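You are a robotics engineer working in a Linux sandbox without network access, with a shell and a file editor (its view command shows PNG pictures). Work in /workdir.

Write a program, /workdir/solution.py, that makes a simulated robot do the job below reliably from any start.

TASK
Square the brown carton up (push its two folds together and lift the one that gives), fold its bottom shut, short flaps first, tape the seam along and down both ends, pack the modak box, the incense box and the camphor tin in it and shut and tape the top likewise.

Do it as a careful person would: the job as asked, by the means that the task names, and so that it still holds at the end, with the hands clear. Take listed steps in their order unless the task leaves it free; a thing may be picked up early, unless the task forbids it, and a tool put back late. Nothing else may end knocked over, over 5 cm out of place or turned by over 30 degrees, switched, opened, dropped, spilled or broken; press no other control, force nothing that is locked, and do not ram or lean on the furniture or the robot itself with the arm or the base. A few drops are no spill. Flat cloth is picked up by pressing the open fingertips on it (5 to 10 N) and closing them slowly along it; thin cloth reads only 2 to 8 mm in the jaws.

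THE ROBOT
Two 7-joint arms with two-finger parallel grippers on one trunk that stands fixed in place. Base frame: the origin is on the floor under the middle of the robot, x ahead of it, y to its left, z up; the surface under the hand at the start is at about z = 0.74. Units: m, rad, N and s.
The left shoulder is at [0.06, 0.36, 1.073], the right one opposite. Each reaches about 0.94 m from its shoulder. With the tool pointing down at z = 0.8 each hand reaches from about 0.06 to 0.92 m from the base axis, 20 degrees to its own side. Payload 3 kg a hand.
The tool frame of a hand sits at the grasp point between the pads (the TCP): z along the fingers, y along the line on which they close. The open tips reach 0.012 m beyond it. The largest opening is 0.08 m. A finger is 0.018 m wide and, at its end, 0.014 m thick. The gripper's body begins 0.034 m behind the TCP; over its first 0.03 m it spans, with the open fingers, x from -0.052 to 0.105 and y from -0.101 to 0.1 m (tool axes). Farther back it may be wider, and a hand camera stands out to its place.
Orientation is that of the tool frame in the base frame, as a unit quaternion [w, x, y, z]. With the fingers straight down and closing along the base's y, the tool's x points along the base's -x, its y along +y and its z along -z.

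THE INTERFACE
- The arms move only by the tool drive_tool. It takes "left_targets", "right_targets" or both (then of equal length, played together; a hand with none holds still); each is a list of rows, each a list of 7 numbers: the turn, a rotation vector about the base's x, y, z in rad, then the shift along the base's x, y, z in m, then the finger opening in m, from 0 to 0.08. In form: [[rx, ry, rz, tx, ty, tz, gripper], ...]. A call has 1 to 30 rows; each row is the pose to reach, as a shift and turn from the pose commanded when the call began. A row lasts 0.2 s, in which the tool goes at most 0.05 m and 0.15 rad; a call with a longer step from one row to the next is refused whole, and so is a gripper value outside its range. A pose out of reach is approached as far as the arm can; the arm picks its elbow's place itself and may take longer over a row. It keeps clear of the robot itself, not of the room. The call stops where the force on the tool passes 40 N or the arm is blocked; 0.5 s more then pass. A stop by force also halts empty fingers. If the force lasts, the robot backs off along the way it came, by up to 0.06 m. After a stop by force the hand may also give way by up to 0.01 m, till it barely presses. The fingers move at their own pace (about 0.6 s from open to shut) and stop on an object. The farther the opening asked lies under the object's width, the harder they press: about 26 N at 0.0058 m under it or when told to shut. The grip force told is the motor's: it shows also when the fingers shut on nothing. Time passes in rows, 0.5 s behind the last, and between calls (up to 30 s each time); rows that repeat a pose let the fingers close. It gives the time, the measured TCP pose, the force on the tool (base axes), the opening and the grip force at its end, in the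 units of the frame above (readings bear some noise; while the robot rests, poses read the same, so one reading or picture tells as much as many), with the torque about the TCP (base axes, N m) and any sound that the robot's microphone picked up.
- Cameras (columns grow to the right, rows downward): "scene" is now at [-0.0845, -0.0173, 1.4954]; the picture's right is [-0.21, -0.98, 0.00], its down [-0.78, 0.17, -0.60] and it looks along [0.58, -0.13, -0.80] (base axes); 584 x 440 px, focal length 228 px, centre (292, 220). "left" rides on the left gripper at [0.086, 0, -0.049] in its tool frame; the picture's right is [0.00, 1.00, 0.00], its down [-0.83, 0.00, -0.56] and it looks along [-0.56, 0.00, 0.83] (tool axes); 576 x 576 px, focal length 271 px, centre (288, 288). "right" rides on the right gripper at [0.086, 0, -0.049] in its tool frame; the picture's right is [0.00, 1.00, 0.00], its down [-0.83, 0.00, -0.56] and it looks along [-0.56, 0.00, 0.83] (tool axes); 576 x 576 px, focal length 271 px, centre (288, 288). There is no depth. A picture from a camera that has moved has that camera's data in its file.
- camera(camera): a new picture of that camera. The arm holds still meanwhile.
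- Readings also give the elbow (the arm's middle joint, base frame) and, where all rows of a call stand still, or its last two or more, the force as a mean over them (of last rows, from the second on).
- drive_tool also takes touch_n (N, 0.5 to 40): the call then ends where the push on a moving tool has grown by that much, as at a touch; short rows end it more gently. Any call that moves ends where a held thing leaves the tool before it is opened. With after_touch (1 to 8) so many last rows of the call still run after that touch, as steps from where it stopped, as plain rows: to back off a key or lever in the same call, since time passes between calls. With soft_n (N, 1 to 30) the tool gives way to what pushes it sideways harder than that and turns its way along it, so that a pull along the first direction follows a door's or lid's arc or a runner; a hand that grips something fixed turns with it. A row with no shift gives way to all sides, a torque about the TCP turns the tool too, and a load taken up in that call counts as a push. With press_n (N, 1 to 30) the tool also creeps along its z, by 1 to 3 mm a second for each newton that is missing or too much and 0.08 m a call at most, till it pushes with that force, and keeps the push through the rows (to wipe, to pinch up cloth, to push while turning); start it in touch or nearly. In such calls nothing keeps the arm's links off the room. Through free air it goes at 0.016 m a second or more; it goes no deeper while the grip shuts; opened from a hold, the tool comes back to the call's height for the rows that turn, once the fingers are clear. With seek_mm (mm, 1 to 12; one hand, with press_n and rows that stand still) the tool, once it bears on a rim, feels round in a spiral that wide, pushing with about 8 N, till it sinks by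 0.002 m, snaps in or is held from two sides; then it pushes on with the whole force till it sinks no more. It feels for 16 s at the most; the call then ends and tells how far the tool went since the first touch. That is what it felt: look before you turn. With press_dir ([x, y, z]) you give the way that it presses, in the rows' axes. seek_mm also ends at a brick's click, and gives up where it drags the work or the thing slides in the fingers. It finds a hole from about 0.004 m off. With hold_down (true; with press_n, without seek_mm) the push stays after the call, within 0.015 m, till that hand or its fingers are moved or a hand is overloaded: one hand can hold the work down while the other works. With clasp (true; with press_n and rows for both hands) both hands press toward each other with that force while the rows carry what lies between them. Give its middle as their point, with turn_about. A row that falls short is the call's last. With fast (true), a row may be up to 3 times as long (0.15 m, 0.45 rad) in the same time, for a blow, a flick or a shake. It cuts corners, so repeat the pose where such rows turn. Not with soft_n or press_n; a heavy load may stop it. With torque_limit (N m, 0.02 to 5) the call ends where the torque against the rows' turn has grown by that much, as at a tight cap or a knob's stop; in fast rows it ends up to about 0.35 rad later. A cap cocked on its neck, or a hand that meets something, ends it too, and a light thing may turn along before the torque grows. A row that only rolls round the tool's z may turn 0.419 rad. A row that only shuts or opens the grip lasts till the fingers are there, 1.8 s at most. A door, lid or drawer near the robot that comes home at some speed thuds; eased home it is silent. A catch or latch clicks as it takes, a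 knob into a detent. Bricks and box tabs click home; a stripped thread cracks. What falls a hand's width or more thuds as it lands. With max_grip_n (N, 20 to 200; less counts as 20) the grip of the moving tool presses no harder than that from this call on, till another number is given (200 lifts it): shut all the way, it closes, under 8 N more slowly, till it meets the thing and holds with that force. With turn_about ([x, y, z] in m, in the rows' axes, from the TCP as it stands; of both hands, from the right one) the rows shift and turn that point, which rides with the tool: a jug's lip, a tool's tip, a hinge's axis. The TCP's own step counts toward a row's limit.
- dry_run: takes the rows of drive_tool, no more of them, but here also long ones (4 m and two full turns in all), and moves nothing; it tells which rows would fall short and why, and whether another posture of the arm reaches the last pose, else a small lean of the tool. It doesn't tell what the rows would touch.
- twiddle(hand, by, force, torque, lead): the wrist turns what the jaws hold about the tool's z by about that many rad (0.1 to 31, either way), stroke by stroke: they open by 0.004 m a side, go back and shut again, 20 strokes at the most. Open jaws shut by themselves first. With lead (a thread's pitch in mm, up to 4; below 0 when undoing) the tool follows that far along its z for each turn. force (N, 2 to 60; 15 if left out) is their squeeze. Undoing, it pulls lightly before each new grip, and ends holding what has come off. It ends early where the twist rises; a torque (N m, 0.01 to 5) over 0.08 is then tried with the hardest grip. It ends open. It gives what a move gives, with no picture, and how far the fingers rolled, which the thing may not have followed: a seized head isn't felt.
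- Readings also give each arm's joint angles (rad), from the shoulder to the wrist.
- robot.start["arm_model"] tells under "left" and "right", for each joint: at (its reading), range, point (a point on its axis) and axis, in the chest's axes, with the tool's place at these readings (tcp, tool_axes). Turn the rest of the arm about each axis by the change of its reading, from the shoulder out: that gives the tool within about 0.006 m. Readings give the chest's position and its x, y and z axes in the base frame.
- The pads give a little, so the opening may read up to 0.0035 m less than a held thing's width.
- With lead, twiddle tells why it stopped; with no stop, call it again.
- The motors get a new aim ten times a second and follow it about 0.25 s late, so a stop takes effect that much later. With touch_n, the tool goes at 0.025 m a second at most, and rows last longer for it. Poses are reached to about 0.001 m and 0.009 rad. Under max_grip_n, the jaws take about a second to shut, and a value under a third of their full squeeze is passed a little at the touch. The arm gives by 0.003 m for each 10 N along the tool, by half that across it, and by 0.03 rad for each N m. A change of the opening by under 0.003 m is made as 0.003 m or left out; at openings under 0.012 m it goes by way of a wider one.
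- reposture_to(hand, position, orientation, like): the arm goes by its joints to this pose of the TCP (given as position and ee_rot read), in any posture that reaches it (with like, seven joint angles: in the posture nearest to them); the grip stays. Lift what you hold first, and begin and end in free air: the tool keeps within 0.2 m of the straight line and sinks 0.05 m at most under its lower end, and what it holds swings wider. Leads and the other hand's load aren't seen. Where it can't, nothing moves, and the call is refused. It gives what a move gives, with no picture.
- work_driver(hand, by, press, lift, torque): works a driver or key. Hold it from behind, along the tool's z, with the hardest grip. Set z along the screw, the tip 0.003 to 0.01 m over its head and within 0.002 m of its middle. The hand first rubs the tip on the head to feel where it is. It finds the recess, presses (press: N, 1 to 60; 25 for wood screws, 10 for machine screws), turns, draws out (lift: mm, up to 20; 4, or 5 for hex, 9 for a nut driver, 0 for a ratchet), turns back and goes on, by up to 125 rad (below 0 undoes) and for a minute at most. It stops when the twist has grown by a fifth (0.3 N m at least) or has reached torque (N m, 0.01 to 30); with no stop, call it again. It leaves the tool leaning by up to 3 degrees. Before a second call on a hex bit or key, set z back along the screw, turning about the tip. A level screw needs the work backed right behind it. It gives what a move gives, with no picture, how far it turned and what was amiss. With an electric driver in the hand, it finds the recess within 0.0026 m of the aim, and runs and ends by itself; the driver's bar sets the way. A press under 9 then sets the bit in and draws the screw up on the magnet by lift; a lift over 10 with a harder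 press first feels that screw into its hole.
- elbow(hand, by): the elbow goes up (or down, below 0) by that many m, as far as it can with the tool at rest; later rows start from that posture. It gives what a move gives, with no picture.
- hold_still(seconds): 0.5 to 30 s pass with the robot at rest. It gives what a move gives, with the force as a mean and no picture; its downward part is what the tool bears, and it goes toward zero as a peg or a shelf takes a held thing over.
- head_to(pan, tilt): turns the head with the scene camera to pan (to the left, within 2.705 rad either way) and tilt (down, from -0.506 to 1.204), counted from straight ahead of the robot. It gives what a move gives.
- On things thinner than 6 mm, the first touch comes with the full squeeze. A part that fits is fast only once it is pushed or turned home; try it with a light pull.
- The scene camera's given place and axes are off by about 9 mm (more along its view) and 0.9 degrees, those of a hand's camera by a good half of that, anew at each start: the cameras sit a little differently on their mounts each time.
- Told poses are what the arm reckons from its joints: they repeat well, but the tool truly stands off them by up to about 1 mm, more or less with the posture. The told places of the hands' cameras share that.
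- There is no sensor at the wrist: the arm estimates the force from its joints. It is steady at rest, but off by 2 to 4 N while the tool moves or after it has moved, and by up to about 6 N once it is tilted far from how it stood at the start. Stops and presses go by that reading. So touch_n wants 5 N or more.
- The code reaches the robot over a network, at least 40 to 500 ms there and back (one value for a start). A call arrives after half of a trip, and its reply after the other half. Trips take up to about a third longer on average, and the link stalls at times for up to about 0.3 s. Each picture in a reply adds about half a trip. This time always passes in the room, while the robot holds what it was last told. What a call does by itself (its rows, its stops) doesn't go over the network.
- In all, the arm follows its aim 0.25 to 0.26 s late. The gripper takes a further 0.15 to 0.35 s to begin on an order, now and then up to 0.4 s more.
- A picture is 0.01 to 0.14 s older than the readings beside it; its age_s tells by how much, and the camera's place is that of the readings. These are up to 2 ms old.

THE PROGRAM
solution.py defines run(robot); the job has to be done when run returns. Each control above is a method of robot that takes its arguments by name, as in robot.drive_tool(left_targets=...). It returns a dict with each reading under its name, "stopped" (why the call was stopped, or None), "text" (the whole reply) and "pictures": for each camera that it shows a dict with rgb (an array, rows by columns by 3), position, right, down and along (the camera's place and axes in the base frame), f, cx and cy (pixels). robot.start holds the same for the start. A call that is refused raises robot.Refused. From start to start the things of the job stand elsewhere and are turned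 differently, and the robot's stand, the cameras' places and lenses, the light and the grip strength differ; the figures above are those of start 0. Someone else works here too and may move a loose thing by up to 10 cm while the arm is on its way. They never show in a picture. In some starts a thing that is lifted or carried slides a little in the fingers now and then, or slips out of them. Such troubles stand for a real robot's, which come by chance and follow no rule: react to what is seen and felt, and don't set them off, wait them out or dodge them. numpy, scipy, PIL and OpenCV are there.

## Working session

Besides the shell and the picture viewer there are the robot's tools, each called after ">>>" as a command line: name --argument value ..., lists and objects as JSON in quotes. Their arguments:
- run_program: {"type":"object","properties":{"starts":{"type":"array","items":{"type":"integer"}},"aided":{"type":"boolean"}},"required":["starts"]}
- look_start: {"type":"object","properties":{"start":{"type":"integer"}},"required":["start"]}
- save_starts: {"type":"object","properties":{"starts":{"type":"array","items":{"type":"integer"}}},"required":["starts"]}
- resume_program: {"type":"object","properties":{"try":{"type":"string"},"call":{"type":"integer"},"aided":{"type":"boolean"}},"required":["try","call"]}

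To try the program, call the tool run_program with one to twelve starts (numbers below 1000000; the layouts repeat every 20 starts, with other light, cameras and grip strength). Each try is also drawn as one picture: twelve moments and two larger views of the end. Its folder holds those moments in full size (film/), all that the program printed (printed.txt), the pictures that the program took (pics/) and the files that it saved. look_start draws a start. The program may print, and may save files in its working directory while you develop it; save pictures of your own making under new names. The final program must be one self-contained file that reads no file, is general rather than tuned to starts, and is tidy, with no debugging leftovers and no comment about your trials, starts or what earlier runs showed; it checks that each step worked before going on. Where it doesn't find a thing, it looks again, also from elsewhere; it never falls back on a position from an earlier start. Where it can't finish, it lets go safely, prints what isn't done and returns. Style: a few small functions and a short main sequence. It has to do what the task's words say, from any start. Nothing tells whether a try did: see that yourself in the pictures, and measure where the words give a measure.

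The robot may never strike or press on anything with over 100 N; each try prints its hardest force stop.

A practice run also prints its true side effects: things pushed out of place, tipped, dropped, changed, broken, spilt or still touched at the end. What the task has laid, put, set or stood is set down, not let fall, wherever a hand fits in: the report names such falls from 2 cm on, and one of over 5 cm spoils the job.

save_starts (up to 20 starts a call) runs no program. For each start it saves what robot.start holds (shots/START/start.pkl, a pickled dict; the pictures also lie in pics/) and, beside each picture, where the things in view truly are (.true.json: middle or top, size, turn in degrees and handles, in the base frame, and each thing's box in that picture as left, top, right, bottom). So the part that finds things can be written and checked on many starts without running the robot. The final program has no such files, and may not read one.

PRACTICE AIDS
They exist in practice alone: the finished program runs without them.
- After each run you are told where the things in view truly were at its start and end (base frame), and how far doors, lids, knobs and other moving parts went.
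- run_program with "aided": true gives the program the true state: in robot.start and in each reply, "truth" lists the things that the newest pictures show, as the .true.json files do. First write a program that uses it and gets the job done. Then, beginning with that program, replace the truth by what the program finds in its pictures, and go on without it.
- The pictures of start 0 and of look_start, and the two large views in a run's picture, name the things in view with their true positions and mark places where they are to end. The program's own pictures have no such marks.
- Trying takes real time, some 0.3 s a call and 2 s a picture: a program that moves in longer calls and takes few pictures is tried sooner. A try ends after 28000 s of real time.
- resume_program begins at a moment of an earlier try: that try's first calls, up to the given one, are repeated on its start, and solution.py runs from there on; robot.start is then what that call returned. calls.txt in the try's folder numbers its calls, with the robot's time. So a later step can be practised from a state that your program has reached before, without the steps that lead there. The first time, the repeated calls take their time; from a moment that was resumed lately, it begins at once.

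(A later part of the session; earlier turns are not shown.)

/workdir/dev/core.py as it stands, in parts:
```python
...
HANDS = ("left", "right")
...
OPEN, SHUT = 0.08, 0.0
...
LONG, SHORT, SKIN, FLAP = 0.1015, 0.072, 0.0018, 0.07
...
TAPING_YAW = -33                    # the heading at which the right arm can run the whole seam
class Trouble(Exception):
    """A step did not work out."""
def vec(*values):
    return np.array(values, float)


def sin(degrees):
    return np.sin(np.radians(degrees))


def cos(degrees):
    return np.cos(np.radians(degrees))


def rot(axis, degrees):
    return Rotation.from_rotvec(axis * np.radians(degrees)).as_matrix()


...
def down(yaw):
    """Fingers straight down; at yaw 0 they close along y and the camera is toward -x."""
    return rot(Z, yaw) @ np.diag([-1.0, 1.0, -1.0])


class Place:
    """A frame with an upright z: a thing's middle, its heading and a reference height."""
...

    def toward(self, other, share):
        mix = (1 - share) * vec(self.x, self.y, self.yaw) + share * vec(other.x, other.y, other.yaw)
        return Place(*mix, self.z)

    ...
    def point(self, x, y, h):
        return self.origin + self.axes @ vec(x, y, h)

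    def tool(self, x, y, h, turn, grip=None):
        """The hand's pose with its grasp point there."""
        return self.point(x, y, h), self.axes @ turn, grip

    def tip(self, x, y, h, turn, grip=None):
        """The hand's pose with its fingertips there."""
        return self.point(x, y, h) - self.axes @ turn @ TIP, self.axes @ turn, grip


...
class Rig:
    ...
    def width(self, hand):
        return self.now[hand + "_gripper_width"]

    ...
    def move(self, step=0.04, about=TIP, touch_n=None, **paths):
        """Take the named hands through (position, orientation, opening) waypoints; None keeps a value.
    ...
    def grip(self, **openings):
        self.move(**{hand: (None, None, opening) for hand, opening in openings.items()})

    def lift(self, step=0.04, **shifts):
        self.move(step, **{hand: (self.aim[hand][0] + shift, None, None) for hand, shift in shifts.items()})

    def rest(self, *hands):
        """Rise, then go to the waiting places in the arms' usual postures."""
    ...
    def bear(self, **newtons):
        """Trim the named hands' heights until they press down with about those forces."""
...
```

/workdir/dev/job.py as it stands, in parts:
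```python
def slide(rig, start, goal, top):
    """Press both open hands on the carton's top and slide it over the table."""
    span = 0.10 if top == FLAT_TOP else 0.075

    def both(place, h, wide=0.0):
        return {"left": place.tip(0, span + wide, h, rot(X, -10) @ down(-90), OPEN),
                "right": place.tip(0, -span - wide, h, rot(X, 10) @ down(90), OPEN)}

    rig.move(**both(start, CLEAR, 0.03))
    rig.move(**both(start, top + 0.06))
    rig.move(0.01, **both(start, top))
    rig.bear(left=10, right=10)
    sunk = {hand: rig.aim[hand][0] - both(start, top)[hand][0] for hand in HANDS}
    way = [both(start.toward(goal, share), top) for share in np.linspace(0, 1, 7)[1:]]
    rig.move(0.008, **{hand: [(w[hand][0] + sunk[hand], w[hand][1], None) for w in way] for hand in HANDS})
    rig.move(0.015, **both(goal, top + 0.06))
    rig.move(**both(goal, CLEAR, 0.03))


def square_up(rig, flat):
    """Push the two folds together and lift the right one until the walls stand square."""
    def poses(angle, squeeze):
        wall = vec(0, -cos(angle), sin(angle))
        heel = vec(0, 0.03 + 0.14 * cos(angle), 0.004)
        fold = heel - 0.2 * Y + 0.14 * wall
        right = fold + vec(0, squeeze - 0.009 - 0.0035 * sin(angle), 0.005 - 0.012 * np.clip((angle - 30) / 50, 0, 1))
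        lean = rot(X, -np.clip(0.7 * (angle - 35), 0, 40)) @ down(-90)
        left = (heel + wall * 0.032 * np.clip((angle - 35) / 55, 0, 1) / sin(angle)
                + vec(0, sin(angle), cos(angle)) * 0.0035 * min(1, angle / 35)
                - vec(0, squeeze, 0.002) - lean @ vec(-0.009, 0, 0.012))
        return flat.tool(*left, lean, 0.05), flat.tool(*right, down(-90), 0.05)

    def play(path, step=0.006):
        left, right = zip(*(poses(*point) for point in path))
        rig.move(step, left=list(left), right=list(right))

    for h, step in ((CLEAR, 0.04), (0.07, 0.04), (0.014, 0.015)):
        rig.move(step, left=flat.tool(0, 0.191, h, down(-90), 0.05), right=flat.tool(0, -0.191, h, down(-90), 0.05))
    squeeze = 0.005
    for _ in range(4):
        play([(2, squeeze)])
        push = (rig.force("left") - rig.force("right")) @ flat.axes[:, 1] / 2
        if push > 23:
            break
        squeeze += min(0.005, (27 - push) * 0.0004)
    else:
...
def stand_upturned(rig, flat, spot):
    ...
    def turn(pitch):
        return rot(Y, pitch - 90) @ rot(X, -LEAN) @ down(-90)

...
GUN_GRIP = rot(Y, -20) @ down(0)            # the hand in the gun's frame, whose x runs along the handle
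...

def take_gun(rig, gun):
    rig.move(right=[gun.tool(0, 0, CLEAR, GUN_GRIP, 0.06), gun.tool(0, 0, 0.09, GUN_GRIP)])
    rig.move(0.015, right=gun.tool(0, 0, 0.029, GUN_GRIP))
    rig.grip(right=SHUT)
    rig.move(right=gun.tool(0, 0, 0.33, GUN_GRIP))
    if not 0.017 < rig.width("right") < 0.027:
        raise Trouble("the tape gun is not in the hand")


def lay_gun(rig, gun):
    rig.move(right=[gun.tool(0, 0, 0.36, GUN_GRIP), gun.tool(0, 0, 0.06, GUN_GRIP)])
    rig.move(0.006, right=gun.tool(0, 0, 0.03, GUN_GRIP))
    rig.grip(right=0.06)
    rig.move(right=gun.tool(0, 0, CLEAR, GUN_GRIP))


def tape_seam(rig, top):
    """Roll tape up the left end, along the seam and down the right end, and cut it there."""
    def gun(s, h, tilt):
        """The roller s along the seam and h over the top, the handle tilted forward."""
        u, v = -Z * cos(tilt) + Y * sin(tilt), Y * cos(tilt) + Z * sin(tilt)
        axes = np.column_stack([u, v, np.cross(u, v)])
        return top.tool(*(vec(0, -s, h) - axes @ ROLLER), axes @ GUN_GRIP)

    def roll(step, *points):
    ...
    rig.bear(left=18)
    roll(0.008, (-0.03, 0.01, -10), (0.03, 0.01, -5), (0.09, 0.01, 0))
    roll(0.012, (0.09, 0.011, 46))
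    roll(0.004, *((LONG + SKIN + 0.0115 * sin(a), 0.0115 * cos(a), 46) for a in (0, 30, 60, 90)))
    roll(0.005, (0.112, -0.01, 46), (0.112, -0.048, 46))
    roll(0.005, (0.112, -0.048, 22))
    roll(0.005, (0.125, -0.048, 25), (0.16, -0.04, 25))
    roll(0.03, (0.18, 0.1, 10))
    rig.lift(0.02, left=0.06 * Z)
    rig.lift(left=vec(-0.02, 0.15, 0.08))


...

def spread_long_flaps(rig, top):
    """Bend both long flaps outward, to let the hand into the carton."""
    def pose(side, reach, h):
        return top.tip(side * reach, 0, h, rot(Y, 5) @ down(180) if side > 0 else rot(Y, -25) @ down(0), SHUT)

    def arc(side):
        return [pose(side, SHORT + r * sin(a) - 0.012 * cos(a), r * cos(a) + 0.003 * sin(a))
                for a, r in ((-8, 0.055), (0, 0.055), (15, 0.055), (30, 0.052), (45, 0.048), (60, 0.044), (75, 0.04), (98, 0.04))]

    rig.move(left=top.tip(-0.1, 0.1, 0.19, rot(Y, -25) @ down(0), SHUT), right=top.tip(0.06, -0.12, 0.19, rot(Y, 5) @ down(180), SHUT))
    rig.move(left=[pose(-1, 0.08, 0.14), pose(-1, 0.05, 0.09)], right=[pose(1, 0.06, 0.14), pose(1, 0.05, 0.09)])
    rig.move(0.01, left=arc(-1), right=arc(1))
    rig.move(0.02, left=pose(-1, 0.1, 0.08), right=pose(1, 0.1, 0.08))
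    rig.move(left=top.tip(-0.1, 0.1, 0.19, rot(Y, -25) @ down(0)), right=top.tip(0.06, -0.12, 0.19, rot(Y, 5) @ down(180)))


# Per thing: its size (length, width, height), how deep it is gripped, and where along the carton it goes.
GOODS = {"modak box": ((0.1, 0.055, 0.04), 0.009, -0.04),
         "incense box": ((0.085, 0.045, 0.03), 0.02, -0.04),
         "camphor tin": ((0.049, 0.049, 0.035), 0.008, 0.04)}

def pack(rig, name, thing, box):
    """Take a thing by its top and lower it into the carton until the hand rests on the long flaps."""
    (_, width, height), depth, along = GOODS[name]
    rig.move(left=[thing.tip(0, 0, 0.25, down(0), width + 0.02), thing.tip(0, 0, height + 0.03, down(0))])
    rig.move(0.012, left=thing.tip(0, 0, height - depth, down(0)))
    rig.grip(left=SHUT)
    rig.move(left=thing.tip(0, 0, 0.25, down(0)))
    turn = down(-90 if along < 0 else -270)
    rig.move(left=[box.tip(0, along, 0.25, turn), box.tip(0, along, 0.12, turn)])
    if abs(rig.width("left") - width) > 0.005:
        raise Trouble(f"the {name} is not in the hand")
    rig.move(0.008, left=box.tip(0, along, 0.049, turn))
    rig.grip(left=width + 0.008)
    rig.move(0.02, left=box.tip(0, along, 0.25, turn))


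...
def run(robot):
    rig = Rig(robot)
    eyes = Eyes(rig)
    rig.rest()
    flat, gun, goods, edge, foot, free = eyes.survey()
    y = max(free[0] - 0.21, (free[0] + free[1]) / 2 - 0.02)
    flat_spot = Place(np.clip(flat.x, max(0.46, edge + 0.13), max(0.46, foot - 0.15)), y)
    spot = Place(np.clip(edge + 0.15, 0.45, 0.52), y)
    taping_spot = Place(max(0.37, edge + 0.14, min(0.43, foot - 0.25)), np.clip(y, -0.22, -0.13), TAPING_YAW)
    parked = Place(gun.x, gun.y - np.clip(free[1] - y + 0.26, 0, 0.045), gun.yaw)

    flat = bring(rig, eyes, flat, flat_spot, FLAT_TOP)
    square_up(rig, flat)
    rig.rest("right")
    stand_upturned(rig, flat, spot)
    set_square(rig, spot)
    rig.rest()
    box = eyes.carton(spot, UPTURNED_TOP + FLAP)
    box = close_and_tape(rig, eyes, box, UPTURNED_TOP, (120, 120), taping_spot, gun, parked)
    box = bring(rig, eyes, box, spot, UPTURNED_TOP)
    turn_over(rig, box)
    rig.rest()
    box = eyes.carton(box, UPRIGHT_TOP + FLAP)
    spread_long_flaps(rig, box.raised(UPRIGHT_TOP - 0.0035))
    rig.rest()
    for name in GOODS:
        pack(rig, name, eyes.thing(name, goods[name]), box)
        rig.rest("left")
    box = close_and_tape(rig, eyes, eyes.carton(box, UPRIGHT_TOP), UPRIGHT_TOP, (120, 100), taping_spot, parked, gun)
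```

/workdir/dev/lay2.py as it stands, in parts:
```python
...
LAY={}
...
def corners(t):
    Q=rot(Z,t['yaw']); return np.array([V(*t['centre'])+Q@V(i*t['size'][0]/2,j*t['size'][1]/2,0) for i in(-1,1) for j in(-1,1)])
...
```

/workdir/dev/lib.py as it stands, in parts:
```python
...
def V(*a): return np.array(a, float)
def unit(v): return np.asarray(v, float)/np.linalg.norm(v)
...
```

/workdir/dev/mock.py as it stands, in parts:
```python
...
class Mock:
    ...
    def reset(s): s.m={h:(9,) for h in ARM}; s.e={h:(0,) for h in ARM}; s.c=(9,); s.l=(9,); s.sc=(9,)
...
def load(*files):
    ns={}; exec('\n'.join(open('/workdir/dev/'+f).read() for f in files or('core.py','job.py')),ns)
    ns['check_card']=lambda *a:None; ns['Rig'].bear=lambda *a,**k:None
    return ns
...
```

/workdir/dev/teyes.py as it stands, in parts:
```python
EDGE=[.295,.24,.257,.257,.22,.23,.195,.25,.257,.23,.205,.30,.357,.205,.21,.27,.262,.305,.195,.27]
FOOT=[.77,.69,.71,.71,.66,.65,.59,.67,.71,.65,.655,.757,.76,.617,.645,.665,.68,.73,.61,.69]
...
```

```bash
cd /workdir/dev; cat dbg.py teyes.py tail.py build.sh; cat mock.py
```

```text
# ---------------- development layer ----------------
import json, functools
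np.set_printoptions(precision=3, suppress=True, linewidth=220)
RNG = vec(2.86,1.73,2.86,3.04,2.86,3.12,2.08), vec(-2.86,-1.73,-2.86,.1,-2.86,-.58,-3.65)
class Spy:
    def __init__(s, robot): s.r=robot; s.start=robot.start; s.n=0; s.T={}; s.reset(); s.verbose=False; s.note(robot.start)
    def reset(s): s.F={h:0 for h in HANDS}; s.m={h:(9,0) for h in HANDS}; s.snd=[]
    def note(s, r):
        T=r.get('truth'); T=T.get('things') if isinstance(T,dict) else T
        s.fresh={t['name']:t for t in T or []}; s.T.update(s.fresh)
    def __getattr__(s, name):
        def f(**kw):
            s.n+=1; r=getattr(s.r,name)(**kw); s.note(r)
            if name=='camera' and s.fresh:
                json.dump(s.fresh,open(f'truth_{s.n:03d}_{kw["camera"]}.json','w'))
            if 'left_position' in r:
                for h in HANDS:
                    s.F[h]=max(s.F[h],np.linalg.norm(r[h+'_contact_force'])); q=vec(*r[h+'_joint angles']); m=np.minimum(RNG[0]-q,q-RNG[1]); s.m[h]=min(s.m[h],(round(float(m.min()),2),int(m.argmin())+1))
                ex=[l for l in r['text'].split('\n') if not l.startswith(('clock','left_','right_','chest','head pan','left joints allow','right joints allow','stops so far','heard'))]
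                s.snd+=[f'{s.n}:'+l[7:12].strip() for l in r['text'].split('\n') if l.startswith('heard')]
                if s.verbose or (ex and name=='drive_tool' and 'touch_n' not in kw):
                    print(f'  [{s.n}]',*[f"{h[0]} {vec(*r[h+'_position'])} F{vec(*r[h+'_contact_force']).round(0)} w{r[h+'_gripper_width']:.3f}" for h in HANDS],s.state(),' | '.join(ex)[:260])
                    if ex: print('     q',[np.round(r[h+'_joint angles'],2) for h in HANDS])
            return r
        return f
    def state(s):
        T=s.fresh; return ' '.join(f"{''.join(w[0] for w in n.split()[2:])}={T[n]['now']:.0f}" for n in sorted(T) if 'now' in T[n] and not n.endswith(('left wall','back wall')))
def traced(fn):
    @functools.wraps(fn)
    def g(rig,*a,**k):
        s=rig.robot; s.reset(); n=s.n; s.verbose=fn.__name__ in VERBOSE
        try: return fn(rig,*a,**k)
        finally:
            s.verbose=False
            print(f"{fn.__name__[:9]} {n}-{s.n} F{s.F['left']:.0f}/{s.F['right']:.0f}",*[f'{h[0]}{s.m[h]}' for h in HANDS if s.m[h][0]<.15],s.state(),*s.snd)
    return g
VERBOSE=()
for _n in 'slide square_up stand_upturned set_square fold_short_flaps fold_long_flaps take_gun lay_gun tape_seam turn_over spread_long_flaps pack'.split(): globals()[_n]=traced(globals()[_n])
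EDGE=[.295,.24,.257,.257,.22,.23,.195,.25,.257,.23,.205,.30,.357,.205,.21,.27,.262,.305,.195,.27]
FOOT=[.77,.69,.71,.71,.66,.65,.59,.67,.71,.65,.655,.757,.76,.617,.645,.665,.68,.73,.61,.69]
FLATS=[(.465,-.287),(.464,-.199),(.503,-.288),(.458,-.192),(.423,-.254),(.433,-.124),(.384,-.179),(.467,-.265),(.404,-.159),(.463,-.292),(.442,-.179),(.481,-.251),(.555,-.113),(.378,-.168),(.405,-.132),(.46,-.2),(.479,-.17),(.469,-.137),(.41,-.25),(.48,-.127)]
class Eyes:
    def __init__(s,rig): s.rig=rig
    def T(s): s.rig.robot.camera(camera='scene'); return s.rig.robot.fresh
    def survey(s):
        T=s.T(); flat=s.carton(None,FLAT_TOP,T); gun=s.gun(None,T); goods={n:s.thing(n,None,T) for n in GOODS}
        k=int(np.argmin([np.hypot(flat.x-a,flat.y-b) for a,b in FLATS])); print('layout',k)
        yl=min(p.point(i*GOODS[n][0][0]/2,j*GOODS[n][0][1]/2,0)[1] for n,p in goods.items() for i in(-1,1) for j in(-1,1) if n!='camphor tin'); yl=min(yl,goods['camphor tin'].y-.0245)
        return flat,gun,goods,EDGE[k],FOOT[k],(yl,gun.point(.082,.027,0)[1]+.06)
    def carton(s,guess,top,T=None):
        T=T or s.T(); W={n.split()[2]:vec(*t['centre']) for n,t in T.items() if n.endswith(' wall')}
        if 'brown carton' in T: W['front']=vec(*T['brown carton']['centre'])
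        if top==FLAT_TOP:
            d=(W['left']-W['back'])*vec(1,1,0); d/=np.linalg.norm(d); c=W['left']-.1*d; return Place(c[0],c[1],np.degrees(np.arctan2(d[1],d[0]))-90)
        ds=[(W[a]-W[b],k,(W[a]+W[b])/2) for a,b,k in(('left','right',0),('back','front',90)) if a in W and b in W]
        if ds:
            d,k,c=ds[0]; yaw=(np.degrees(np.arctan2(d[1],d[0]))-90+k+90)%180-90
        else:
            t=T['brown carton inside']; c=t['top']; yaw=(t['yaw']+180)%180-90
        print('   box %.3f %.3f %.1f (goal %.3f %.3f %.1f)'%(c[0],c[1],yaw,guess.x,guess.y,guess.yaw),s.rig.robot.state())
        return Place(c[0],c[1],yaw)
    def gun(s,guess,T=None):
        t=(T or s.T())['red tape gun']; p=vec(*t['handles'][0])+.04*rot(Z,t['yaw'])@X; return Place(p[0],p[1],t['yaw'])
    def thing(s,name,guess,T=None):
        t=(T or s.T())[name]; return Place(*t['centre'][:2],t['yaw']%180-180 if name!='camphor tin' else -180)
_run=run
def run(robot):
    try: _run(Spy(robot))
    except Trouble as e: print('TROUBLE',e)
#!/bin/bash
cd /workdir/dev; cat "$@" > ../solution.py; python3 -m py_compile ../solution.py
import sys,numpy as np
from caps import ARM,caps,SG,Rot,V,unit,rv
def seg(A,B,r,C,D,s):
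    # all pairs capsule distance
    t=np.linspace(0,1,7)[None,:,None]; P=A[:,None]+(B-A)[:,None]*t; E=D-C
    d=P[:,:,None]-C[None,None]; u=np.clip((d*E).sum(-1)/(E*E).sum(-1),0,1)
    return np.linalg.norm(d-u[...,None]*E,axis=-1).min(1)-r[:,None]-s[None]
def arr(C,keep=None):
    n=[k for k in C if keep is None or k in keep]; return n,np.array([C[k][0] for k in n]),np.array([C[k][1] for k in n]),np.array([C[k][2] for k in n])
def clr(C1,C2,k1=None,k2=None):
    n,*a=arr(C1,k1); m,*b=arr(C2,k2); D=seg(*a,*b); i,j=np.unravel_index(D.argmin(),D.shape); return round(float(D[i,j]),3),n[i],m[j]
E=unit(V(.193,0,.265))
class Mock:
    def __init__(s,ns,foot=.59):
        s.ns=ns; s.foot=foot; s.gun=None; s.q={h:ARM[h].ik(*ns['REST'][h][:2],ns['REST'][h][2],20,0)[0] for h in ARM}; s.cmd={h:list(ns['REST'][h][:2]) for h in ARM}; s.w={h:.08 for h in ARM}; s.n=0; s.reset(); s.start=s.reply(); s.log=False
    def reset(s): s.m={h:(9,) for h in ARM}; s.e={h:(0,) for h in ARM}; s.c=(9,); s.l=(9,); s.sc=(9,)
    def reply(s):
        r={'stopped':None,'text':''}
        for h in ARM:
            p,R=s.cmd[h]; r[h+'_position']=p; r[h+'_ee_rot']=np.roll(Rot.from_matrix(R).as_quat(),1); r[h+'_gripper_width']=s.w[h]; r[h+'_contact_force']=V(0,30 if h=='left' else -30,0)
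        return r
    def reposture_to(s,hand,position,orientation,like):
        R=Rot.from_quat(np.roll(orientation,-1)).as_matrix(); s.cmd[hand]=[np.array(position),R]; s.q[hand]=ARM[hand].ik(position,R,like,40,0)[0]; return s.reply()
    def drive_tool(s,**kw):
        s.n+=1; rows={h:kw[h+'_targets'] for h in ARM if h+'_targets' in kw}; base={h:list(s.cmd[h]) for h in rows}; N=len(next(iter(rows.values()))); last=None
        for i in range(N):
            mv=0
            for h in rows:
                r=rows[h][i]; p=base[h][0]+r[3:6]; R=Rot.from_rotvec(r[:3]).as_matrix()@base[h][1]; s.cmd[h]=[p,R]; s.w[h]=r[6]
                p0,R0=ARM[h].fk(s.q[h])[:2]; mv=max(mv,np.linalg.norm(p-p0)/.02,np.linalg.norm(rv(R@R0.T))/.08)
            if mv<1 and i<N-1: continue
            for h in rows:
                s.q[h],e,m=ARM[h].ik(*s.cmd[h],s.q[h],it=10 if mv<1.6 else 12,null=.005); A=ARM[h]; mm=np.minimum(s.q[h]-A.rng[:,0],A.rng[:,1]-s.q[h]); mm[5]=min(mm[5],s.q[h][5]); m=mm.min()
                s.m[h]=min(s.m[h],(round(float(m),2),'j%d'%(mm.argmin()+1),s.n)); s.e[h]=max(s.e[h],(round(float(e),3),s.n))
            C={h:caps(h,s.q[h],s.gun if h=='right' else None) for h in ARM}
            s.c=min(s.c,(*clr(C['left'],C['right'],None,[k for k in C['right'] if k!='nose']),s.n))
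            for h in rows:
                n,A,B,r=arr(C[h]); P=np.r_[A,B]-V(s.foot,0,.74); d=P-np.clip(P@E,0,.328)[:,None]*E; d=np.hypot(d[:,0],d[:,2])-np.r_[r,r]; s.l=min(s.l,(round(float(d.min()),3),h[0]+'.'+n[d.argmin()%len(n)],s.n))
                s.sc=min(s.sc,(*clr(C[h],C[h],('base','sh','up'),('l6','l7','l7b','hand','cam','handle','roll','fb')),h[0],s.n))
        if s.log: print('  ',s.n,s.q['left'].round(2),s.q['right'].round(2),clr(C['left'],C['right']))
        return s.reply()
    def rep(s,tag):
        f=lambda t:' '.join(map(str,t))
        print(f"{tag:22s} L[{f(s.m['left'])}] R[{f(s.m['right'])}]",*[f'ERR{h[0]}[{f(s.e[h])}]' for h in ARM if s.e[h][0]>.002],f"arms[{f(s.c)}] leaf[{f(s.l)}] self[{f(s.sc)}]"); s.reset()
def load(*files):
    ns={}; exec('\n'.join(open('/workdir/dev/'+f).read() for f in files or('core.py','job.py')),ns)
    ns['check_card']=lambda *a:None; ns['Rig'].bear=lambda *a,**k:None
    return ns
def trial(ns,tag,fn,foot=.59,log=False,gun=False):
    m=Mock(ns,foot); m.log=log; rig=ns['Rig'](m)
    if gun: m.gun=ns['GUN_GRIP'].T
    try: fn(rig)
    except ns['Trouble'] as e: print('T',e)
    m.rep(tag); return m
if __name__=='__main__':
    ns=load(); globals().update({k:v for k,v in ns.items() if k[0]!='_'})
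    def f(rig): t=Place(.453,-.151,1.4,.907); fold_short_flaps(rig,t,(120,120)); rig.robot.rep('short'); fold_long_flaps(rig,t)
    trial(ns,'long',f,.665,True)
def family(h,p,R,q,n=6,d=.05,every=6):
    A=ARM[h]; out={0:A.ik(p,R,q,30,0)[0]}
    for sg in(1,-1):
        q=out[0].copy(); prev=None
        for i in range(1,n*every+1):
            p0,R0,P,Ax=A.fk(q); v=np.linalg.svd(np.vstack([np.cross(Ax,p0-P).T,Ax.T]))[2][-1]
            v=v*(sg*np.sign(v[0]) if prev is None else np.sign(v@prev)); prev=v; q=A.ik(p,R,q+d*v,4,0)[0]
            if i%every==0: out[sg*i//every]=q
    return dict(sorted(out.items()))
```

```bash
cd /workdir/dev; cat m2.py m5.py lay2.py; python3 lay2.py; cat caps.py; ls ../runs | tail -5; ls ../shots | head -30
```

```text
from mock import *
ns=load(); globals().update({k:v for k,v in ns.items() if k[0]!='_'})
which=sys.argv[1:] or 'slide sq flip spread pack tape'.split()
for x,y,foot in((.45,-.11,.59),(.45,-.28,.62),(.51,-.11,.75)):
    print('=====',x,y,foot); sp=Place(x,y); fl=Place(x+.01,y)
    if 'slide' in which:
        trial(ns,'slide flat +',lambda r:slide(r,Place(x-.06,y,26),fl,FLAT_TOP),foot)
        trial(ns,'slide flat -',lambda r:slide(r,Place(x-.06,y,-32),fl,FLAT_TOP),foot)
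    def f(r): square_up(r,fl); r.robot.rep('square'); r.rest('right'); stand_upturned(r,fl,sp); r.robot.rep('stand'); set_square(r,sp)
    if 'sq' in which: trial(ns,'set',f,foot)
    if 'flip' in which: trial(ns,'flip',lambda r:turn_over(r,sp),foot)
    if 'spread' in which: trial(ns,'spread',lambda r:spread_long_flaps(r,sp.raised(.099)),foot)
    if 'pack' in which:
      for n,p in(('modak box',Place(x-.13,y+.27,-60)),('incense box',Place(x,y+.27,-125)),('camphor tin',Place(x+.1,y+.27,-180))):
        def f(r):
            r.width=lambda h:GOODS[n][0][1]; pack(r,n,p,sp)
        trial(ns,n,f,foot)
    ts=Place(max(.37,x-.08 if foot<.7 else .5,min(.43,foot-.25)),np.clip(y,-.22,-.13),-33)
    for top in(UPTURNED_TOP,UPRIGHT_TOP):
        if 'slide' in which: trial(ns,'slide',lambda r:slide(r,sp,ts,top),foot)
        def f(r):
            r.width=lambda h:.022; g=Place(x-.06,y-.3,10); take_gun(r,g); r.robot.rep('take'); r.robot.gun=GUN_GRIP.T; tape_seam(r,ts.raised(top)); r.robot.rep('tape %.2f %.2f'%(ts.x,ts.y)); r.robot.gun=None; lay_gun(r,g)
        if 'tape' in which: trial(ns,'lay',f,foot)
from mock import *
import itertools
ns=load(); globals().update({k:v for k,v in ns.items() if k[0]!='_'})
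def spread(rig,top,sl,c,dl):
    def pose(hand,reach,h,out=0):
        s=1 if hand=='left' else -1; side=sl*s
        R=rot(X,-s*c)@down(-90*s)
        return top.tip(side*reach,s*(dl+out),h,R,OPEN)
    rig.move(**{h:pose(h,.05,.16,.05) for h in HANDS})
    rig.move(**{h:[pose(h,.05,.11),pose(h,.055,.055),pose(h,.1,.03),pose(h,.112,0)] for h in HANDS})
for sl,c,dl in itertools.product((-1,1),(14,20,25),(.035,.042)):
    o=[]
    for x,y,yaw,foot in((.45,-.15,8,.59),(.46,-.28,8,.61),(.51,-.15,8,.75)):
        m=Mock(ns,foot); spread(Rig(m),Place(x,y,yaw,.839),sl,c,dl); o.append(m)
    print(sl,c,dl,'L',min(m.m['left'] for m in o)[:2],'R',min(m.m['right'] for m in o)[:2],'e',max(m.e[h][0] for m in o for h in HANDS),min(m.c for m in o),min(m.l for m in o)[:2])
print('tin')
for x,y in((.45,-.12),(.45,-.15),(.45,-.28),(.51,-.15)):
  for yaw in(0,8,14):
    def f(r): r.width=lambda h:.049; pack(r,'camphor tin',Place(x+.05,y+.3,-180),Place(x,y,yaw))
    m=Mock(ns); f(Rig(m)); print(x,y,yaw,m.m['left'],m.e['left'],end=' | ')
  print()
import json,numpy as np,pickle
from lib import *
LAY={}
for s in range(20):
    T={}
    import glob
    for f in sorted(glob.glob(f'/workdir/shots/{s}/pics/*.true.json')):
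        for t in json.load(open(f))['things']: T.setdefault(t['name'],t)
    LAY[s]=T
def corners(t):
    Q=rot(Z,t['yaw']); return np.array([V(*t['centre'])+Q@V(i*t['size'][0]/2,j*t['size'][1]/2,0) for i in(-1,1) for j in(-1,1)])
if __name__=='__main__':
  for s,T in LAY.items():
    yl=min([corners(T[n])[:,1].min() for n in('modak box','incense box')]+[T['camphor tin']['centre'][1]-.0245])
    g=T['red tape gun']; Q=rot(Z,g['yaw']); roll=V(*g['handles'][0])+Q@V(.122,.027,0)
    lw,bw=V(*T['brown carton left wall']['centre']),V(*T['brown carton back wall']['centre']); d=unit((lw-bw)*V(1,1,0)); c=lw-.1*d
    lf=T.get('carton leaflet',dict(centre=None,yaw=None,size=None))
    print(s,'flat',c[:2].round(3),round(np.degrees(np.arctan2(d[1],d[0]))-90),'goods edge %.3f'%yl,'roll',roll[:2].round(3),'free %.3f'%(yl-roll[1]-.06),'leaf',lf['centre'],lf['yaw'],T['modak box']['foot_top_z'])
0 flat [ 0.465 -0.287] -32 goods edge -0.069 roll [ 0.533 -0.563] free 0.434 leaf None None [0.74, 0.78]
1 flat [ 0.464 -0.199] -3 goods edge 0.088 roll [ 0.49  -0.465] free 0.494 leaf [0.788, -0.173, 0.873] -100.0 [0.74, 0.78]
2 flat [ 0.503 -0.288] 26 goods edge -0.060 roll [ 0.485 -0.553] free 0.433 leaf [0.808, -0.261, 0.873] -82.0 [0.74, 0.78]
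3 flat [ 0.458 -0.192] -3 goods edge 0.053 roll [ 0.513 -0.493] free 0.486 leaf [0.807, -0.172, 0.873] -91.0 [0.74, 0.78]
4 flat [ 0.423 -0.254] -4 goods edge -0.012 roll [ 0.441 -0.518] free 0.446 leaf [0.757, -0.243, 0.873] -97.0 [0.74, 0.78]
5 flat [ 0.433 -0.124] -7 goods edge 0.102 roll [ 0.5   -0.444] free 0.486 leaf [0.744, -0.112, 0.873] -102.0 [0.74, 0.78]
6 flat [ 0.384 -0.179] -1 goods edge 0.099 roll [ 0.459 -0.434] free 0.473 leaf [0.693, -0.1, 0.873] -82.0 [0.74, 0.78]
7 flat [ 0.467 -0.265] 25 goods edge -0.021 roll [ 0.478 -0.537] free 0.456 leaf [0.764, -0.206, 0.873] -93.0 [0.74, 0.78]
8 flat [ 0.404 -0.159] -14 goods edge 0.097 roll [ 0.482 -0.425] free 0.463 leaf [0.806, -0.125, 0.873] -87.0 [0.74, 0.78]
9 flat [ 0.463 -0.292] 9 goods edge -0.074 roll [ 0.5   -0.554] free 0.420 leaf [0.751, -0.266, 0.873] -89.0 [0.74, 0.78]
10 flat [ 0.442 -0.179] 21 goods edge 0.041 roll [ 0.451 -0.487] free 0.468 leaf [0.753, -0.173, 0.873] -101.0 [0.74, 0.78]
11 flat [ 0.481 -0.251] -15 goods edge 0.011 roll [ 0.523 -0.534] free 0.485 leaf [0.853, -0.204, 0.873] -85.0 [0.74, 0.78]
12 flat [ 0.555 -0.113] -6 goods edge 0.102 roll [ 0.58  -0.435] free 0.477 leaf [0.858, -0.105, 0.873] -100.0 [0.74, 0.78]
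13 flat [ 0.378 -0.168] -9 goods edge 0.070 roll [ 0.459 -0.425] free 0.435 leaf [0.717, -0.147, 0.873] -89.0 [0.74, 0.78]
14 flat [ 0.405 -0.132] 20 goods edge 0.071 roll [ 0.449 -0.427] free 0.438 leaf [0.739, -0.135, 0.873] -94.0 [0.74, 0.78]
15 flat [ 0.46 -0.2 ] 0 goods edge 0.060 roll [ 0.496 -0.485] free 0.485 leaf [0.76, -0.18, 0.873] -90.0 [0.74, 0.78]
16 flat [ 0.479 -0.17 ] -13 goods edge 0.036 roll [ 0.507 -0.486] free 0.463 leaf [0.774, -0.176, 0.873] -88.0 [0.74, 0.78]
17 flat [ 0.469 -0.137] -8 goods edge 0.137 roll [ 0.536 -0.396] free 0.472 leaf [0.832, -0.071, 0.873] -101.0 [0.74, 0.78]
18 flat [ 0.41 -0.25] 0 goods edge 0.010 roll [ 0.446 -0.535] free 0.485 leaf [0.71, -0.23, 0.873] -90.0 [0.74, 0.78]
19 flat [ 0.48  -0.127] -6 goods edge 0.075 roll [ 0.483 -0.418] free 0.433 leaf [0.781, -0.147, 0.873] -83.0 [0.74, 0.78]
from kin import *
def caps(h,q,gun=None):
    p,R,P,A=ARM[h].fk(q); sg=SG[h]
    S=P[1]; W=P[5]; a3=A[2]*np.sign(A[2]@(P[3]-S)); a5=A[4]*np.sign(A[4]@(W-P[3])); z=R[:,2]; y=R[:,1]; x=R[:,0]
    F=p-z*.2104
    C={'base':(V(S[0],S[1],.78),S,.07),'sh':(S-.06*A[1],S+.06*A[1],.065),'up':(S,S+.3*a3,.06),'elb':(P[3]-.06*A[3],P[3]+.06*A[3],.06),
       'fa':(W-.37*a5,W-.21*a5,.06),'fb':(W-.2*a5+.06*sg*A[5],W+.085*sg*A[5],.04),'l6':(W-.01*sg*A[5],W+.07*sg*A[5],.052),'l67':(W,F,.05),
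       'l7':(F,F+.085*z,.047),'l7b':(F-.035*z,F,.056),'hand':(p-.066*z-.072*y,p-.066*z+.072*y,.032),'fing':(p-.03*z,p,.018),'cam':(p+.093*x-.066*z,p+.03*x-.095*z,.016),'con':(p-.036*x-.065*z,p-.036*x-.066*z,.022)}
    if gun is not None:
        u,v,w=(R@gun).T
        C['handle']=(p-.08*u,p+.03*u,.022); C['roll']=(p+.082*u+.027*v,p+.083*u+.027*v,.06); C['nose']=(p+.13*u-.02*v,p+.19*u-.033*v,.025)
    return C
SG={'left':-1,'right':1}
def segd(a,b,c,d):
    t=np.linspace(0,1,9)[:,None]; P=a+(b-a)*t; e=d-c; s=np.clip((P-c)@e/(e@e),0,1)[:,None]
    return np.linalg.norm(P-c-s*e,axis=1).min()
def clear(C1,C2):
    return min((segd(a,b,c,d)-r-s,n,m) for n,(a,b,r) in C1.items() for m,(c,d,s) in C2.items())
def selfclear(C):
    return clear({k:v for k,v in C.items() if k in('base','sh','up')},{k:v for k,v in C.items() if k in('l6','l7','hand','cam','handle','roll','nose','fb')})
def draw(c,Cs,im):
    import cv2
    from geo import proj
    for C in Cs:
        for n,(a,b,r) in C.items():
            for t in np.linspace(0,1,4):
                P=a+(b-a)*t; z=(P-c['position'])@c['along']
                if z>.05: cv2.circle(im,tuple(int(k*2) for k in proj(c,P)),int(2*c['f']*r/z),(255,0,0) if n!='fb' else (0,0,255),1)
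if __name__=='__main__':
    from geo import *
    import cv2
    c=load('/workdir/runs/021_start15/pics/130_scene.png'); im=cv2.resize(c['rgb'],None,fx=2,fy=2)
    ql=[0.05,-0.12,0.88,2.33,0.19,0.76,-0.57]; qr=[0.44,0.67,-0.11,1.29,0.82,2.63,0.94]
    print(ARM['left'].fk(ql)[2],ARM['left'].fk(ql)[3])
    draw(c,[caps('left',ql),caps('right',qr)],im); Image.fromarray(im).save('/workdir/pics/a.png'); print(clear(caps('left',ql),caps('right',qr)))
038_start15
039_start15
040_start15
041_start15
042_start15
0
1
10
11
12
13
14
15
16
17
18
19
2
3
4
5
6
7
8
9
```

View /workdir/start0/pics/000_scene.png

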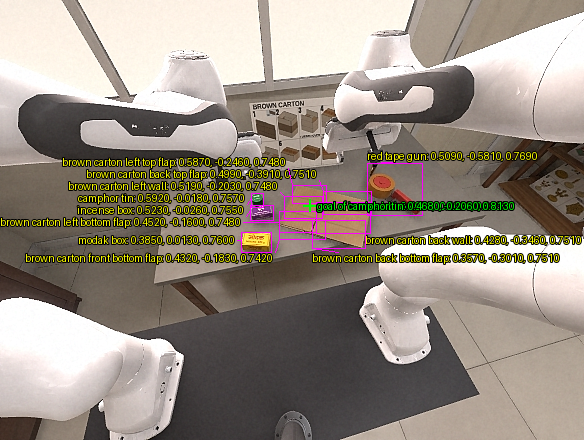

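```bash
cd /workdir/dev; python3 - <<'EOF'
import re
s=open('job.py').read()
a=s.index('def slide('); b=s.index('def square_up(')
s=s[:a]+'''def slide(rig, start, goal, top):
    """Press both hands on the carton's top and slide it over the table."""
    def both(share, h, span=0.085):
        place = start.toward(goal, share).turned(-min(start.yaw, goal.yaw))
        return {"left": place.tip(0, span, h, rot(X, -10) @ down(-90), SHUT),
                "right": place.tip(0, -span, h, rot(X, 10) @ down(90), SHUT)}

    rig.move(**both(0, max(0.2, top + 0.1), 0.11))
    rig.move(**both(0, top + 0.05))
    rig.move(0.01, **both(0, top))
    rig.bear(left=10, right=10)
    sunk = {hand: rig.aim[hand][0] - both(0, top)[hand][0] for hand in HANDS}
    way = [both(share, top) for share in np.linspace(0, 1, 7)[1:]]
    rig.move(0.008, **{hand: [(w[hand][0] + sunk[hand], w[hand][1], None) for w in way] for hand in HANDS})
    rig.move(0.015, **both(1, top + 0.06))


'''+s[b:]
s=s.replace("flat.tool(*right, down(-90), 0.05)","flat.tool(*right, down(90), 0.05)").replace("right=flat.tool(0, -0.191, h, down(-90), 0.05)","right=flat.tool(0, -0.191, h, down(90), 0.05)")
s=s.replace("rot(X, -LEAN)","rot(X, -np.clip((-0.13 - spot.y) * 170, 0, 26))")
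a=s.index('def take_gun('); b=s.index('def tape_seam(')
s=s[:a]+'''def take_gun(rig, gun):
    rig.move(right=[gun.tool(0.02, 0, 0.24, down(0), 0.06), gun.tool(0, 0, 0.09, GUN_GRIP)])
    rig.move(0.015, right=gun.tool(0, 0, 0.029, GUN_GRIP))
    rig.grip(right=SHUT)
    rig.move(right=[gun.tool(0, 0, 0.09, GUN_GRIP), gun.tool(0.05, 0, 0.3, down(0))])
    if not 0.017 < rig.width("right") < 0.027:
        raise Trouble("the tape gun is not in the hand")


def lay_gun(rig, gun):
    rig.move(right=[gun.tool(0.05, 0, 0.33, down(0)), gun.tool(0, 0, 0.1, GUN_GRIP)])
    rig.move(0.008, right=gun.tool(0, 0, 0.03, GUN_GRIP))
    rig.grip(right=0.06)
    rig.move(right=[gun.tool(0, 0, 0.09, GUN_GRIP), gun.tool(0.04, 0, 0.24, down(0))])


'''+s[b:]
a=s.index('def spread_long_flaps('); b=s.index('# Per thing')
s=s[:a]+'''def spread_long_flaps(rig, top):
    """Bend both long flaps outward at once, to let the hand into the carton."""
    def pose(side, reach, h, aside=0.042):
        return top.tip(-side * reach, side * aside, h, rot(X, -20 * side) @ down(-90 * side), SHUT)

    def arc(side):
        return [pose(side, SHORT + r * sin(a) - 0.014 * cos(a), r * cos(a) + 0.003 * sin(a))
                for a, r in ((-8, 0.055), (0, 0.055), (15, 0.055), (30, 0.052), (45, 0.048), (60, 0.044), (75, 0.04), (98, 0.04))]

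    rig.move(left=[pose(1, 0.05, 0.17, 0.1), pose(1, 0.05, 0.1)], right=[pose(-1, 0.05, 0.17, 0.1), pose(-1, 0.05, 0.1)])
    rig.move(0.01, left=arc(1), right=arc(-1))
    rig.move(0.02, left=pose(1, 0.1, 0.08), right=pose(-1, 0.1, 0.08))
    rig.move(left=pose(1, 0.06, 0.17, 0.1), right=pose(-1, 0.06, 0.17, 0.1))


'''+s[b:]
s=s.replace("down(-90 if along < 0 else -270)","down(-90 if along < 0 else -255)").replace('0.008, 0.04)}','0.008, 0.037)}')
s=s.replace('''    rig.lift(0.02, left=0.06 * Z)
    rig.lift(left=vec(-0.02, 0.15, 0.08))
''','''    rig.lift(0.02, left=0.06 * Z)
    rig.rest("left")
''')
open('job.py','w').write(s)
s=open('core.py').read()
s=s.replace('''    def toward(self''','''    def turned(self, degrees):
        return Place(self.x, self.y, self.yaw + degrees, self.z)

    def toward(self''')
open('core.py','w').write(s)
EOF
cat > m6.py <<'EOF'
# whole job on real layouts in the mock
from mock import *
from lay2 import LAY,corners
import re
src=open('teyes.py').read(); T_={}; exec('\n'.join(src.split('\n')[:2]),T_); EDGE,FOOT=T_['EDGE'],T_['FOOT']
def one(k,only=None,bad=True):
    ns=load(); globals().update({a:v for a,v in ns.items() if a[0]!='_' and a not in('run',)})
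    T=LAY[k]; m=Mock(ns,FOOT[k]); out=[]
    class Eyes:
        def __init__(s,rig): s.rig=rig
        def survey(s):
            yl=min([corners(T[n])[:,1].min() for n in('modak box','incense box')]+[T['camphor tin']['centre'][1]-.0245])
            lw,bw=V(*T['brown carton left wall']['centre']),V(*T['brown carton back wall']['centre']); d=unit((lw-bw)*V(1,1,0)); c=lw-.1*d
            t=T['red tape gun']; p=V(*t['handles'][0])+.04*rot(Z,t['yaw'])@X; gun=Place(p[0],p[1],t['yaw'])
            return Place(c[0],c[1],np.degrees(np.arctan2(d[1],d[0]))-90),gun,{n:s.thing(n,None) for n in GOODS},EDGE[k],FOOT[k],(yl,gun.point(.082,.027,0)[1]+.06)
        def carton(s,g,top): return g
        def gun(s,g): return g
        def thing(s,n,g): t=T[n]; return Place(*t['centre'][:2],(t['yaw']+200)%180-200 if n!='camphor tin' else -180)
    ns['Eyes']=Eyes
    def wrap(n,fn):
        def g(rig,*a,**kw):
            m.reset(); m.gun=GUN_GRIP.T if n=='tape_seam' else None
            rig.width=lambda h:GOODS[a[0]][0][1] if n=='pack' else .022
            if only and n not in only: return
            fn(rig,*a,**kw)
            f=lambda t:' '.join(map(str,t)); P=[]
            for h in ARM:
                if m.m[h][0]<.08: P.append(f'{h[0]}[{f(m.m[h])}]')
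                if m.e[h][0]>.002: P.append(f'ERR{h[0]}[{f(m.e[h])}]')
            if m.c[0]<.028: P.append(f'arms[{f(m.c)}]')
            if m.l[0]<.015: P.append(f'leaf[{f(m.l)}]')
            if m.sc[0]<.03: P.append(f'self[{f(m.sc)}]')
            pl=[x for x in a if isinstance(x,Place)][-1]
            if P: out.append(f"{k:2d} {n[:12]:12s} ({pl.x:.2f},{pl.y:.2f},{pl.yaw:.0f},{pl.z:.2f}) "+' '.join(P))
        return g
    for n in 'slide square_up stand_upturned set_square fold_short_flaps fold_long_flaps take_gun lay_gun tape_seam turn_over spread_long_flaps pack'.split(): ns[n]=wrap(n,ns[n])
    ns['run'](m); return '\n'.join(out)
if __name__=='__main__':
    from multiprocessing import Pool
    from functools import partial
    ks=[int(a) for a in sys.argv[1:] if a.isdigit()] or range(20); only=[a for a in sys.argv[1:] if not a.isdigit()]
    with Pool(2) as p:
        for o in p.imap(partial(one,only=only),ks):
            if o: print(o)
EOF
export OMP_NUM_THREADS=1 OPENBLAS_NUM_THREADS=1; time python3 m6.py 0 6 12 13 15 17 18 9
```

```text
 0 square_up    (0.47,-0.28,0,0.74) l[0.02 j6 13]
 0 fold_long_fl (0.45,-0.28,0,0.91) arms[0.019 hand hand 40]
 0 tape_seam    (0.43,-0.22,-33,0.91) l[0.05 j6 66] arms[-0.005 con roll 67]
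 0 fold_long_fl (0.45,-0.28,0,0.84) arms[0.019 hand hand 139]
 0 tape_seam    (0.43,-0.22,-33,0.84) l[-0.03 j6 165] arms[-0.005 con roll 166]
 6 square_up    (0.46,-0.11,0,0.74) l[-0.11 j6 13]
 6 fold_long_fl (0.45,-0.11,0,0.91) arms[0.019 hand hand 40]
 6 take_gun     (0.38,-0.48,10,0.74) r[-0.52 j6 55]
 6 tape_seam    (0.37,-0.13,-33,0.91) l[-0.07 j6 66] ERRl[0.067 75] arms[-0.005 con roll 67]
 6 lay_gun      (0.38,-0.48,10,0.74) r[-0.53 j6 78]
 6 pack         (0.45,-0.11,0,0.74) l[-0.01 j6 105] ERRl[0.012 104]
 6 pack         (0.45,-0.11,0,0.74) l[0.07 j6 114]
 6 pack         (0.45,-0.11,0,0.74) l[0.03 j7 126]
 6 fold_long_fl (0.45,-0.11,0,0.84) arms[0.019 hand hand 139]
 6 take_gun     (0.38,-0.48,10,0.74) r[-0.52 j6 154]
 6 tape_seam    (0.37,-0.13,-33,0.84) l[-0.58 j6 165] ERRl[0.045 174] arms[-0.005 con roll 166]
 6 lay_gun      (0.38,-0.48,10,0.74) r[-0.53 j6 176]
12 fold_long_fl (0.51,-0.11,0,0.91) arms[0.019 hand hand 40]
12 tape_seam    (0.50,-0.13,-33,0.91) l[-0.07 j6 66] ERRr[0.02 59] arms[-0.005 con roll 67]
12 lay_gun      (0.51,-0.49,19,0.74) r[-0.18 j6 77]
12 pack         (0.51,-0.11,0,0.74) l[0.01 j7 126]
12 fold_long_fl (0.51,-0.11,0,0.84) arms[0.019 hand hand 139]
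12 tape_seam    (0.50,-0.13,-33,0.84) l[-0.25 j6 165] r[-0.58 j6 167] ERRr[1.445 167] arms[-0.11 l6 elb 166] leaf[-0.042 r.roll 169]
12 lay_gun      (0.51,-0.49,19,0.74) r[-0.58 j6 175] ERRr[0.983 175]
13 square_up    (0.46,-0.14,0,0.74) l[-0.1 j6 13]
13 fold_long_fl (0.45,-0.14,0,0.91) arms[0.019 hand hand 40]
13 take_gun     (0.39,-0.47,15,0.74) r[-0.51 j6 55]
13 tape_seam    (0.37,-0.14,-33,0.91) l[-0.06 j6 66] ERRl[0.064 75] arms[-0.005 con roll 67]
13 pack         (0.45,-0.14,0,0.74) l[0.07 j6 105]
13 pack         (0.45,-0.14,0,0.74) l[0.04 j7 126]
13 fold_long_fl (0.45,-0.14,0,0.84) arms[0.019 hand hand 139]
13 tape_seam    (0.37,-0.14,-33,0.84) l[-0.58 j6 174] ERRl[0.041 174] arms[-0.005 con roll 166]
13 lay_gun      (0.39,-0.47,15,0.74) r[-0.48 j6 177]
15 square_up    (0.46,-0.15,0,0.74) l[-0.1 j6 13]
15 fold_long_fl (0.45,-0.15,0,0.91) arms[0.019 hand hand 40]
15 tape_seam    (0.42,-0.15,-33,0.91) l[-0.06 j6 66] arms[-0.005 con roll 67]
15 fold_long_fl (0.45,-0.15,0,0.84) arms[0.019 hand hand 139]
15 tape_seam    (0.42,-0.15,-33,0.84) l[-0.2 j6 165] arms[-0.005 con roll 166]
17 square_up    (0.47,-0.07,0,0.74) l[-0.09 j6 13]
17 fold_long_fl (0.45,-0.07,0,0.91) arms[0.019 hand hand 40]
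17 tape_seam    (0.45,-0.13,-33,0.91) l[-0.09 j6 66] arms[-0.005 con roll 67]
17 pack         (0.45,-0.07,0,0.74) l[0.0 j7 126]
17 fold_long_fl (0.45,-0.07,0,0.84) arms[0.019 hand hand 139]
17 tape_seam    (0.45,-0.13,-33,0.84) l[-0.58 j6 174] ERRl[0.03 174] arms[-0.005 con roll 166]
18 square_up    (0.46,-0.20,0,0.74) l[-0.07 j6 13]
18 fold_long_fl (0.45,-0.20,0,0.91) arms[0.019 hand hand 40]
18 slide        (0.37,-0.20,-33,0.74) r[0.05 j4 51]
18 tape_seam    (0.37,-0.20,-33,0.91) l[0.02 j6 66] arms[-0.005 con roll 67]
18 slide        (0.45,-0.20,0,0.74) r[0.05 j4 83]
18 fold_long_fl (0.45,-0.20,0,0.84) arms[0.019 hand hand 139]
18 slide        (0.37,-0.20,-33,0.74) r[0.04 j4 151]
18 tape_seam    (0.37,-0.20,-33,0.84) l[-0.1 j6 165] arms[-0.005 con roll 166]
 9 square_up    (0.46,-0.28,0,0.74) l[0.02 j6 13]
 9 fold_long_fl (0.45,-0.28,0,0.91) arms[0.019 hand hand 40]
 9 tape_seam    (0.40,-0.22,-33,0.91) l[0.05 j6 66] arms[-0.005 con roll 67]
 9 fold_long_fl (0.45,-0.28,0,0.84) arms[0.019 hand hand 139]
 9 tape_seam    (0.40,-0.22,-33,0.84) l[-0.05 j6 165] arms[-0.005 con roll 166]
real	0m16.490s
user	0m32.083s
sys	0m0.129s
```

```bash
cd /workdir/dev; python3 - <<'EOF'
s=open('job.py').read()
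a=s.index('def take_gun('); b=s.index('def tape_seam(')
s=s[:a]+'''def take_gun(rig, gun):
    rig.move(right=[gun.tool(0.03, 0, 0.24, down(0), 0.06), gun.tool(0, 0, 0.08, rot(Y, -8) @ down(0))])
    rig.move(0.015, right=gun.tool(0, 0, 0.029, GUN_GRIP))
    rig.grip(right=SHUT)
    rig.move(0.02, right=[gun.tool(0.01, 0, 0.045, GUN_GRIP), gun.tool(0.07, 0, 0.12, GUN_GRIP), gun.tool(0.07, 0, 0.3, down(0))])
    if not 0.017 < rig.width("right") < 0.027:
        raise Trouble("the tape gun is not in the hand")


def lay_gun(rig, gun):
    rig.move(right=[gun.tool(0.07, 0, 0.33, down(0)), gun.tool(0.07, 0, 0.12, GUN_GRIP), gun.tool(0.01, 0, 0.045, GUN_GRIP)])
    rig.move(0.006, right=gun.tool(0, 0, 0.03, GUN_GRIP))
    rig.grip(right=0.06)
    rig.move(right=[gun.tool(0, 0, 0.08, rot(Y, -8) @ down(0)), gun.tool(0.03, 0, 0.24, down(0))])


'''+s[b:]
s=s.replace('''    y = max(free[0] - 0.21, (free[0] + free[1]) / 2 - 0.02)
''','''    y = min(-0.12, max(free[0] - 0.21, (free[0] + free[1]) / 2 - 0.02))
''')
s=s.replace("np.clip(y, -0.22, -0.13), TAPING_YAW)","np.clip(y, -0.22, -0.16), TAPING_YAW)")
open('job.py','w').write(s)
EOF
export OMP_NUM_THREADS=1 OPENBLAS_NUM_THREADS=1; time python3 m6.py 0 6 12 13 17 take_gun lay_gun tape_seam; ./build.sh core.py job.py dbg.py teyes.py tail.py
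```

```text
 0 tape_seam    (0.43,-0.22,-33,0.91) l[0.05 j6 19] arms[-0.005 con roll 20]
 0 tape_seam    (0.43,-0.22,-33,0.84) l[-0.03 j6 54] arms[-0.005 con roll 55]
 6 take_gun     (0.38,-0.48,10,0.74) r[0.06 j6 8]
 6 tape_seam    (0.37,-0.16,-33,0.91) l[-0.03 j6 19] ERRl[0.037 28] arms[-0.005 con roll 20]
 6 take_gun     (0.38,-0.48,10,0.74) r[0.07 j6 43]
 6 tape_seam    (0.37,-0.16,-33,0.84) l[-0.17 j6 54] arms[-0.005 con roll 55]
 6 lay_gun      (0.38,-0.48,10,0.74) r[0.07 j6 67]
12 take_gun     (0.51,-0.49,19,0.74) r[-0.17 j6 8]
12 tape_seam    (0.50,-0.16,-33,0.91) l[-0.03 j6 19] r[-0.58 j6 20] ERRr[1.471 20] arms[-0.103 l6 elb 20]
12 lay_gun      (0.51,-0.49,19,0.74) r[-0.58 j6 29] ERRr[1.07 29]
12 take_gun     (0.51,-0.49,19,0.74) r[-0.16 j6 43]
12 tape_seam    (0.50,-0.16,-33,0.84) l[-0.14 j6 54] ERRr[0.003 47] arms[-0.051 fb elb 49]
12 lay_gun      (0.51,-0.49,19,0.74) r[-0.15 j6 65]
13 tape_seam    (0.37,-0.16,-33,0.91) l[-0.03 j6 19] ERRl[0.037 28] arms[-0.005 con roll 20]
13 tape_seam    (0.37,-0.16,-33,0.84) l[-0.17 j6 54] arms[-0.005 con roll 55]
17 take_gun     (0.47,-0.45,18,0.74) r[-0.44 j6 8]
17 tape_seam    (0.45,-0.16,-33,0.91) l[-0.04 j6 19] arms[-0.005 con roll 20]
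17 lay_gun      (0.47,-0.49,18,0.74) r[0.06 j6 32]
17 take_gun     (0.47,-0.49,18,0.74) r[-0.06 j6 45]
17 tape_seam    (0.45,-0.16,-33,0.84) l[-0.16 j6 54] arms[-0.005 con roll 55]
17 lay_gun      (0.47,-0.45,18,0.74) r[-0.01 j6 64]
real	0m4.188s
user	0m6.771s
sys	0m0.081s
```

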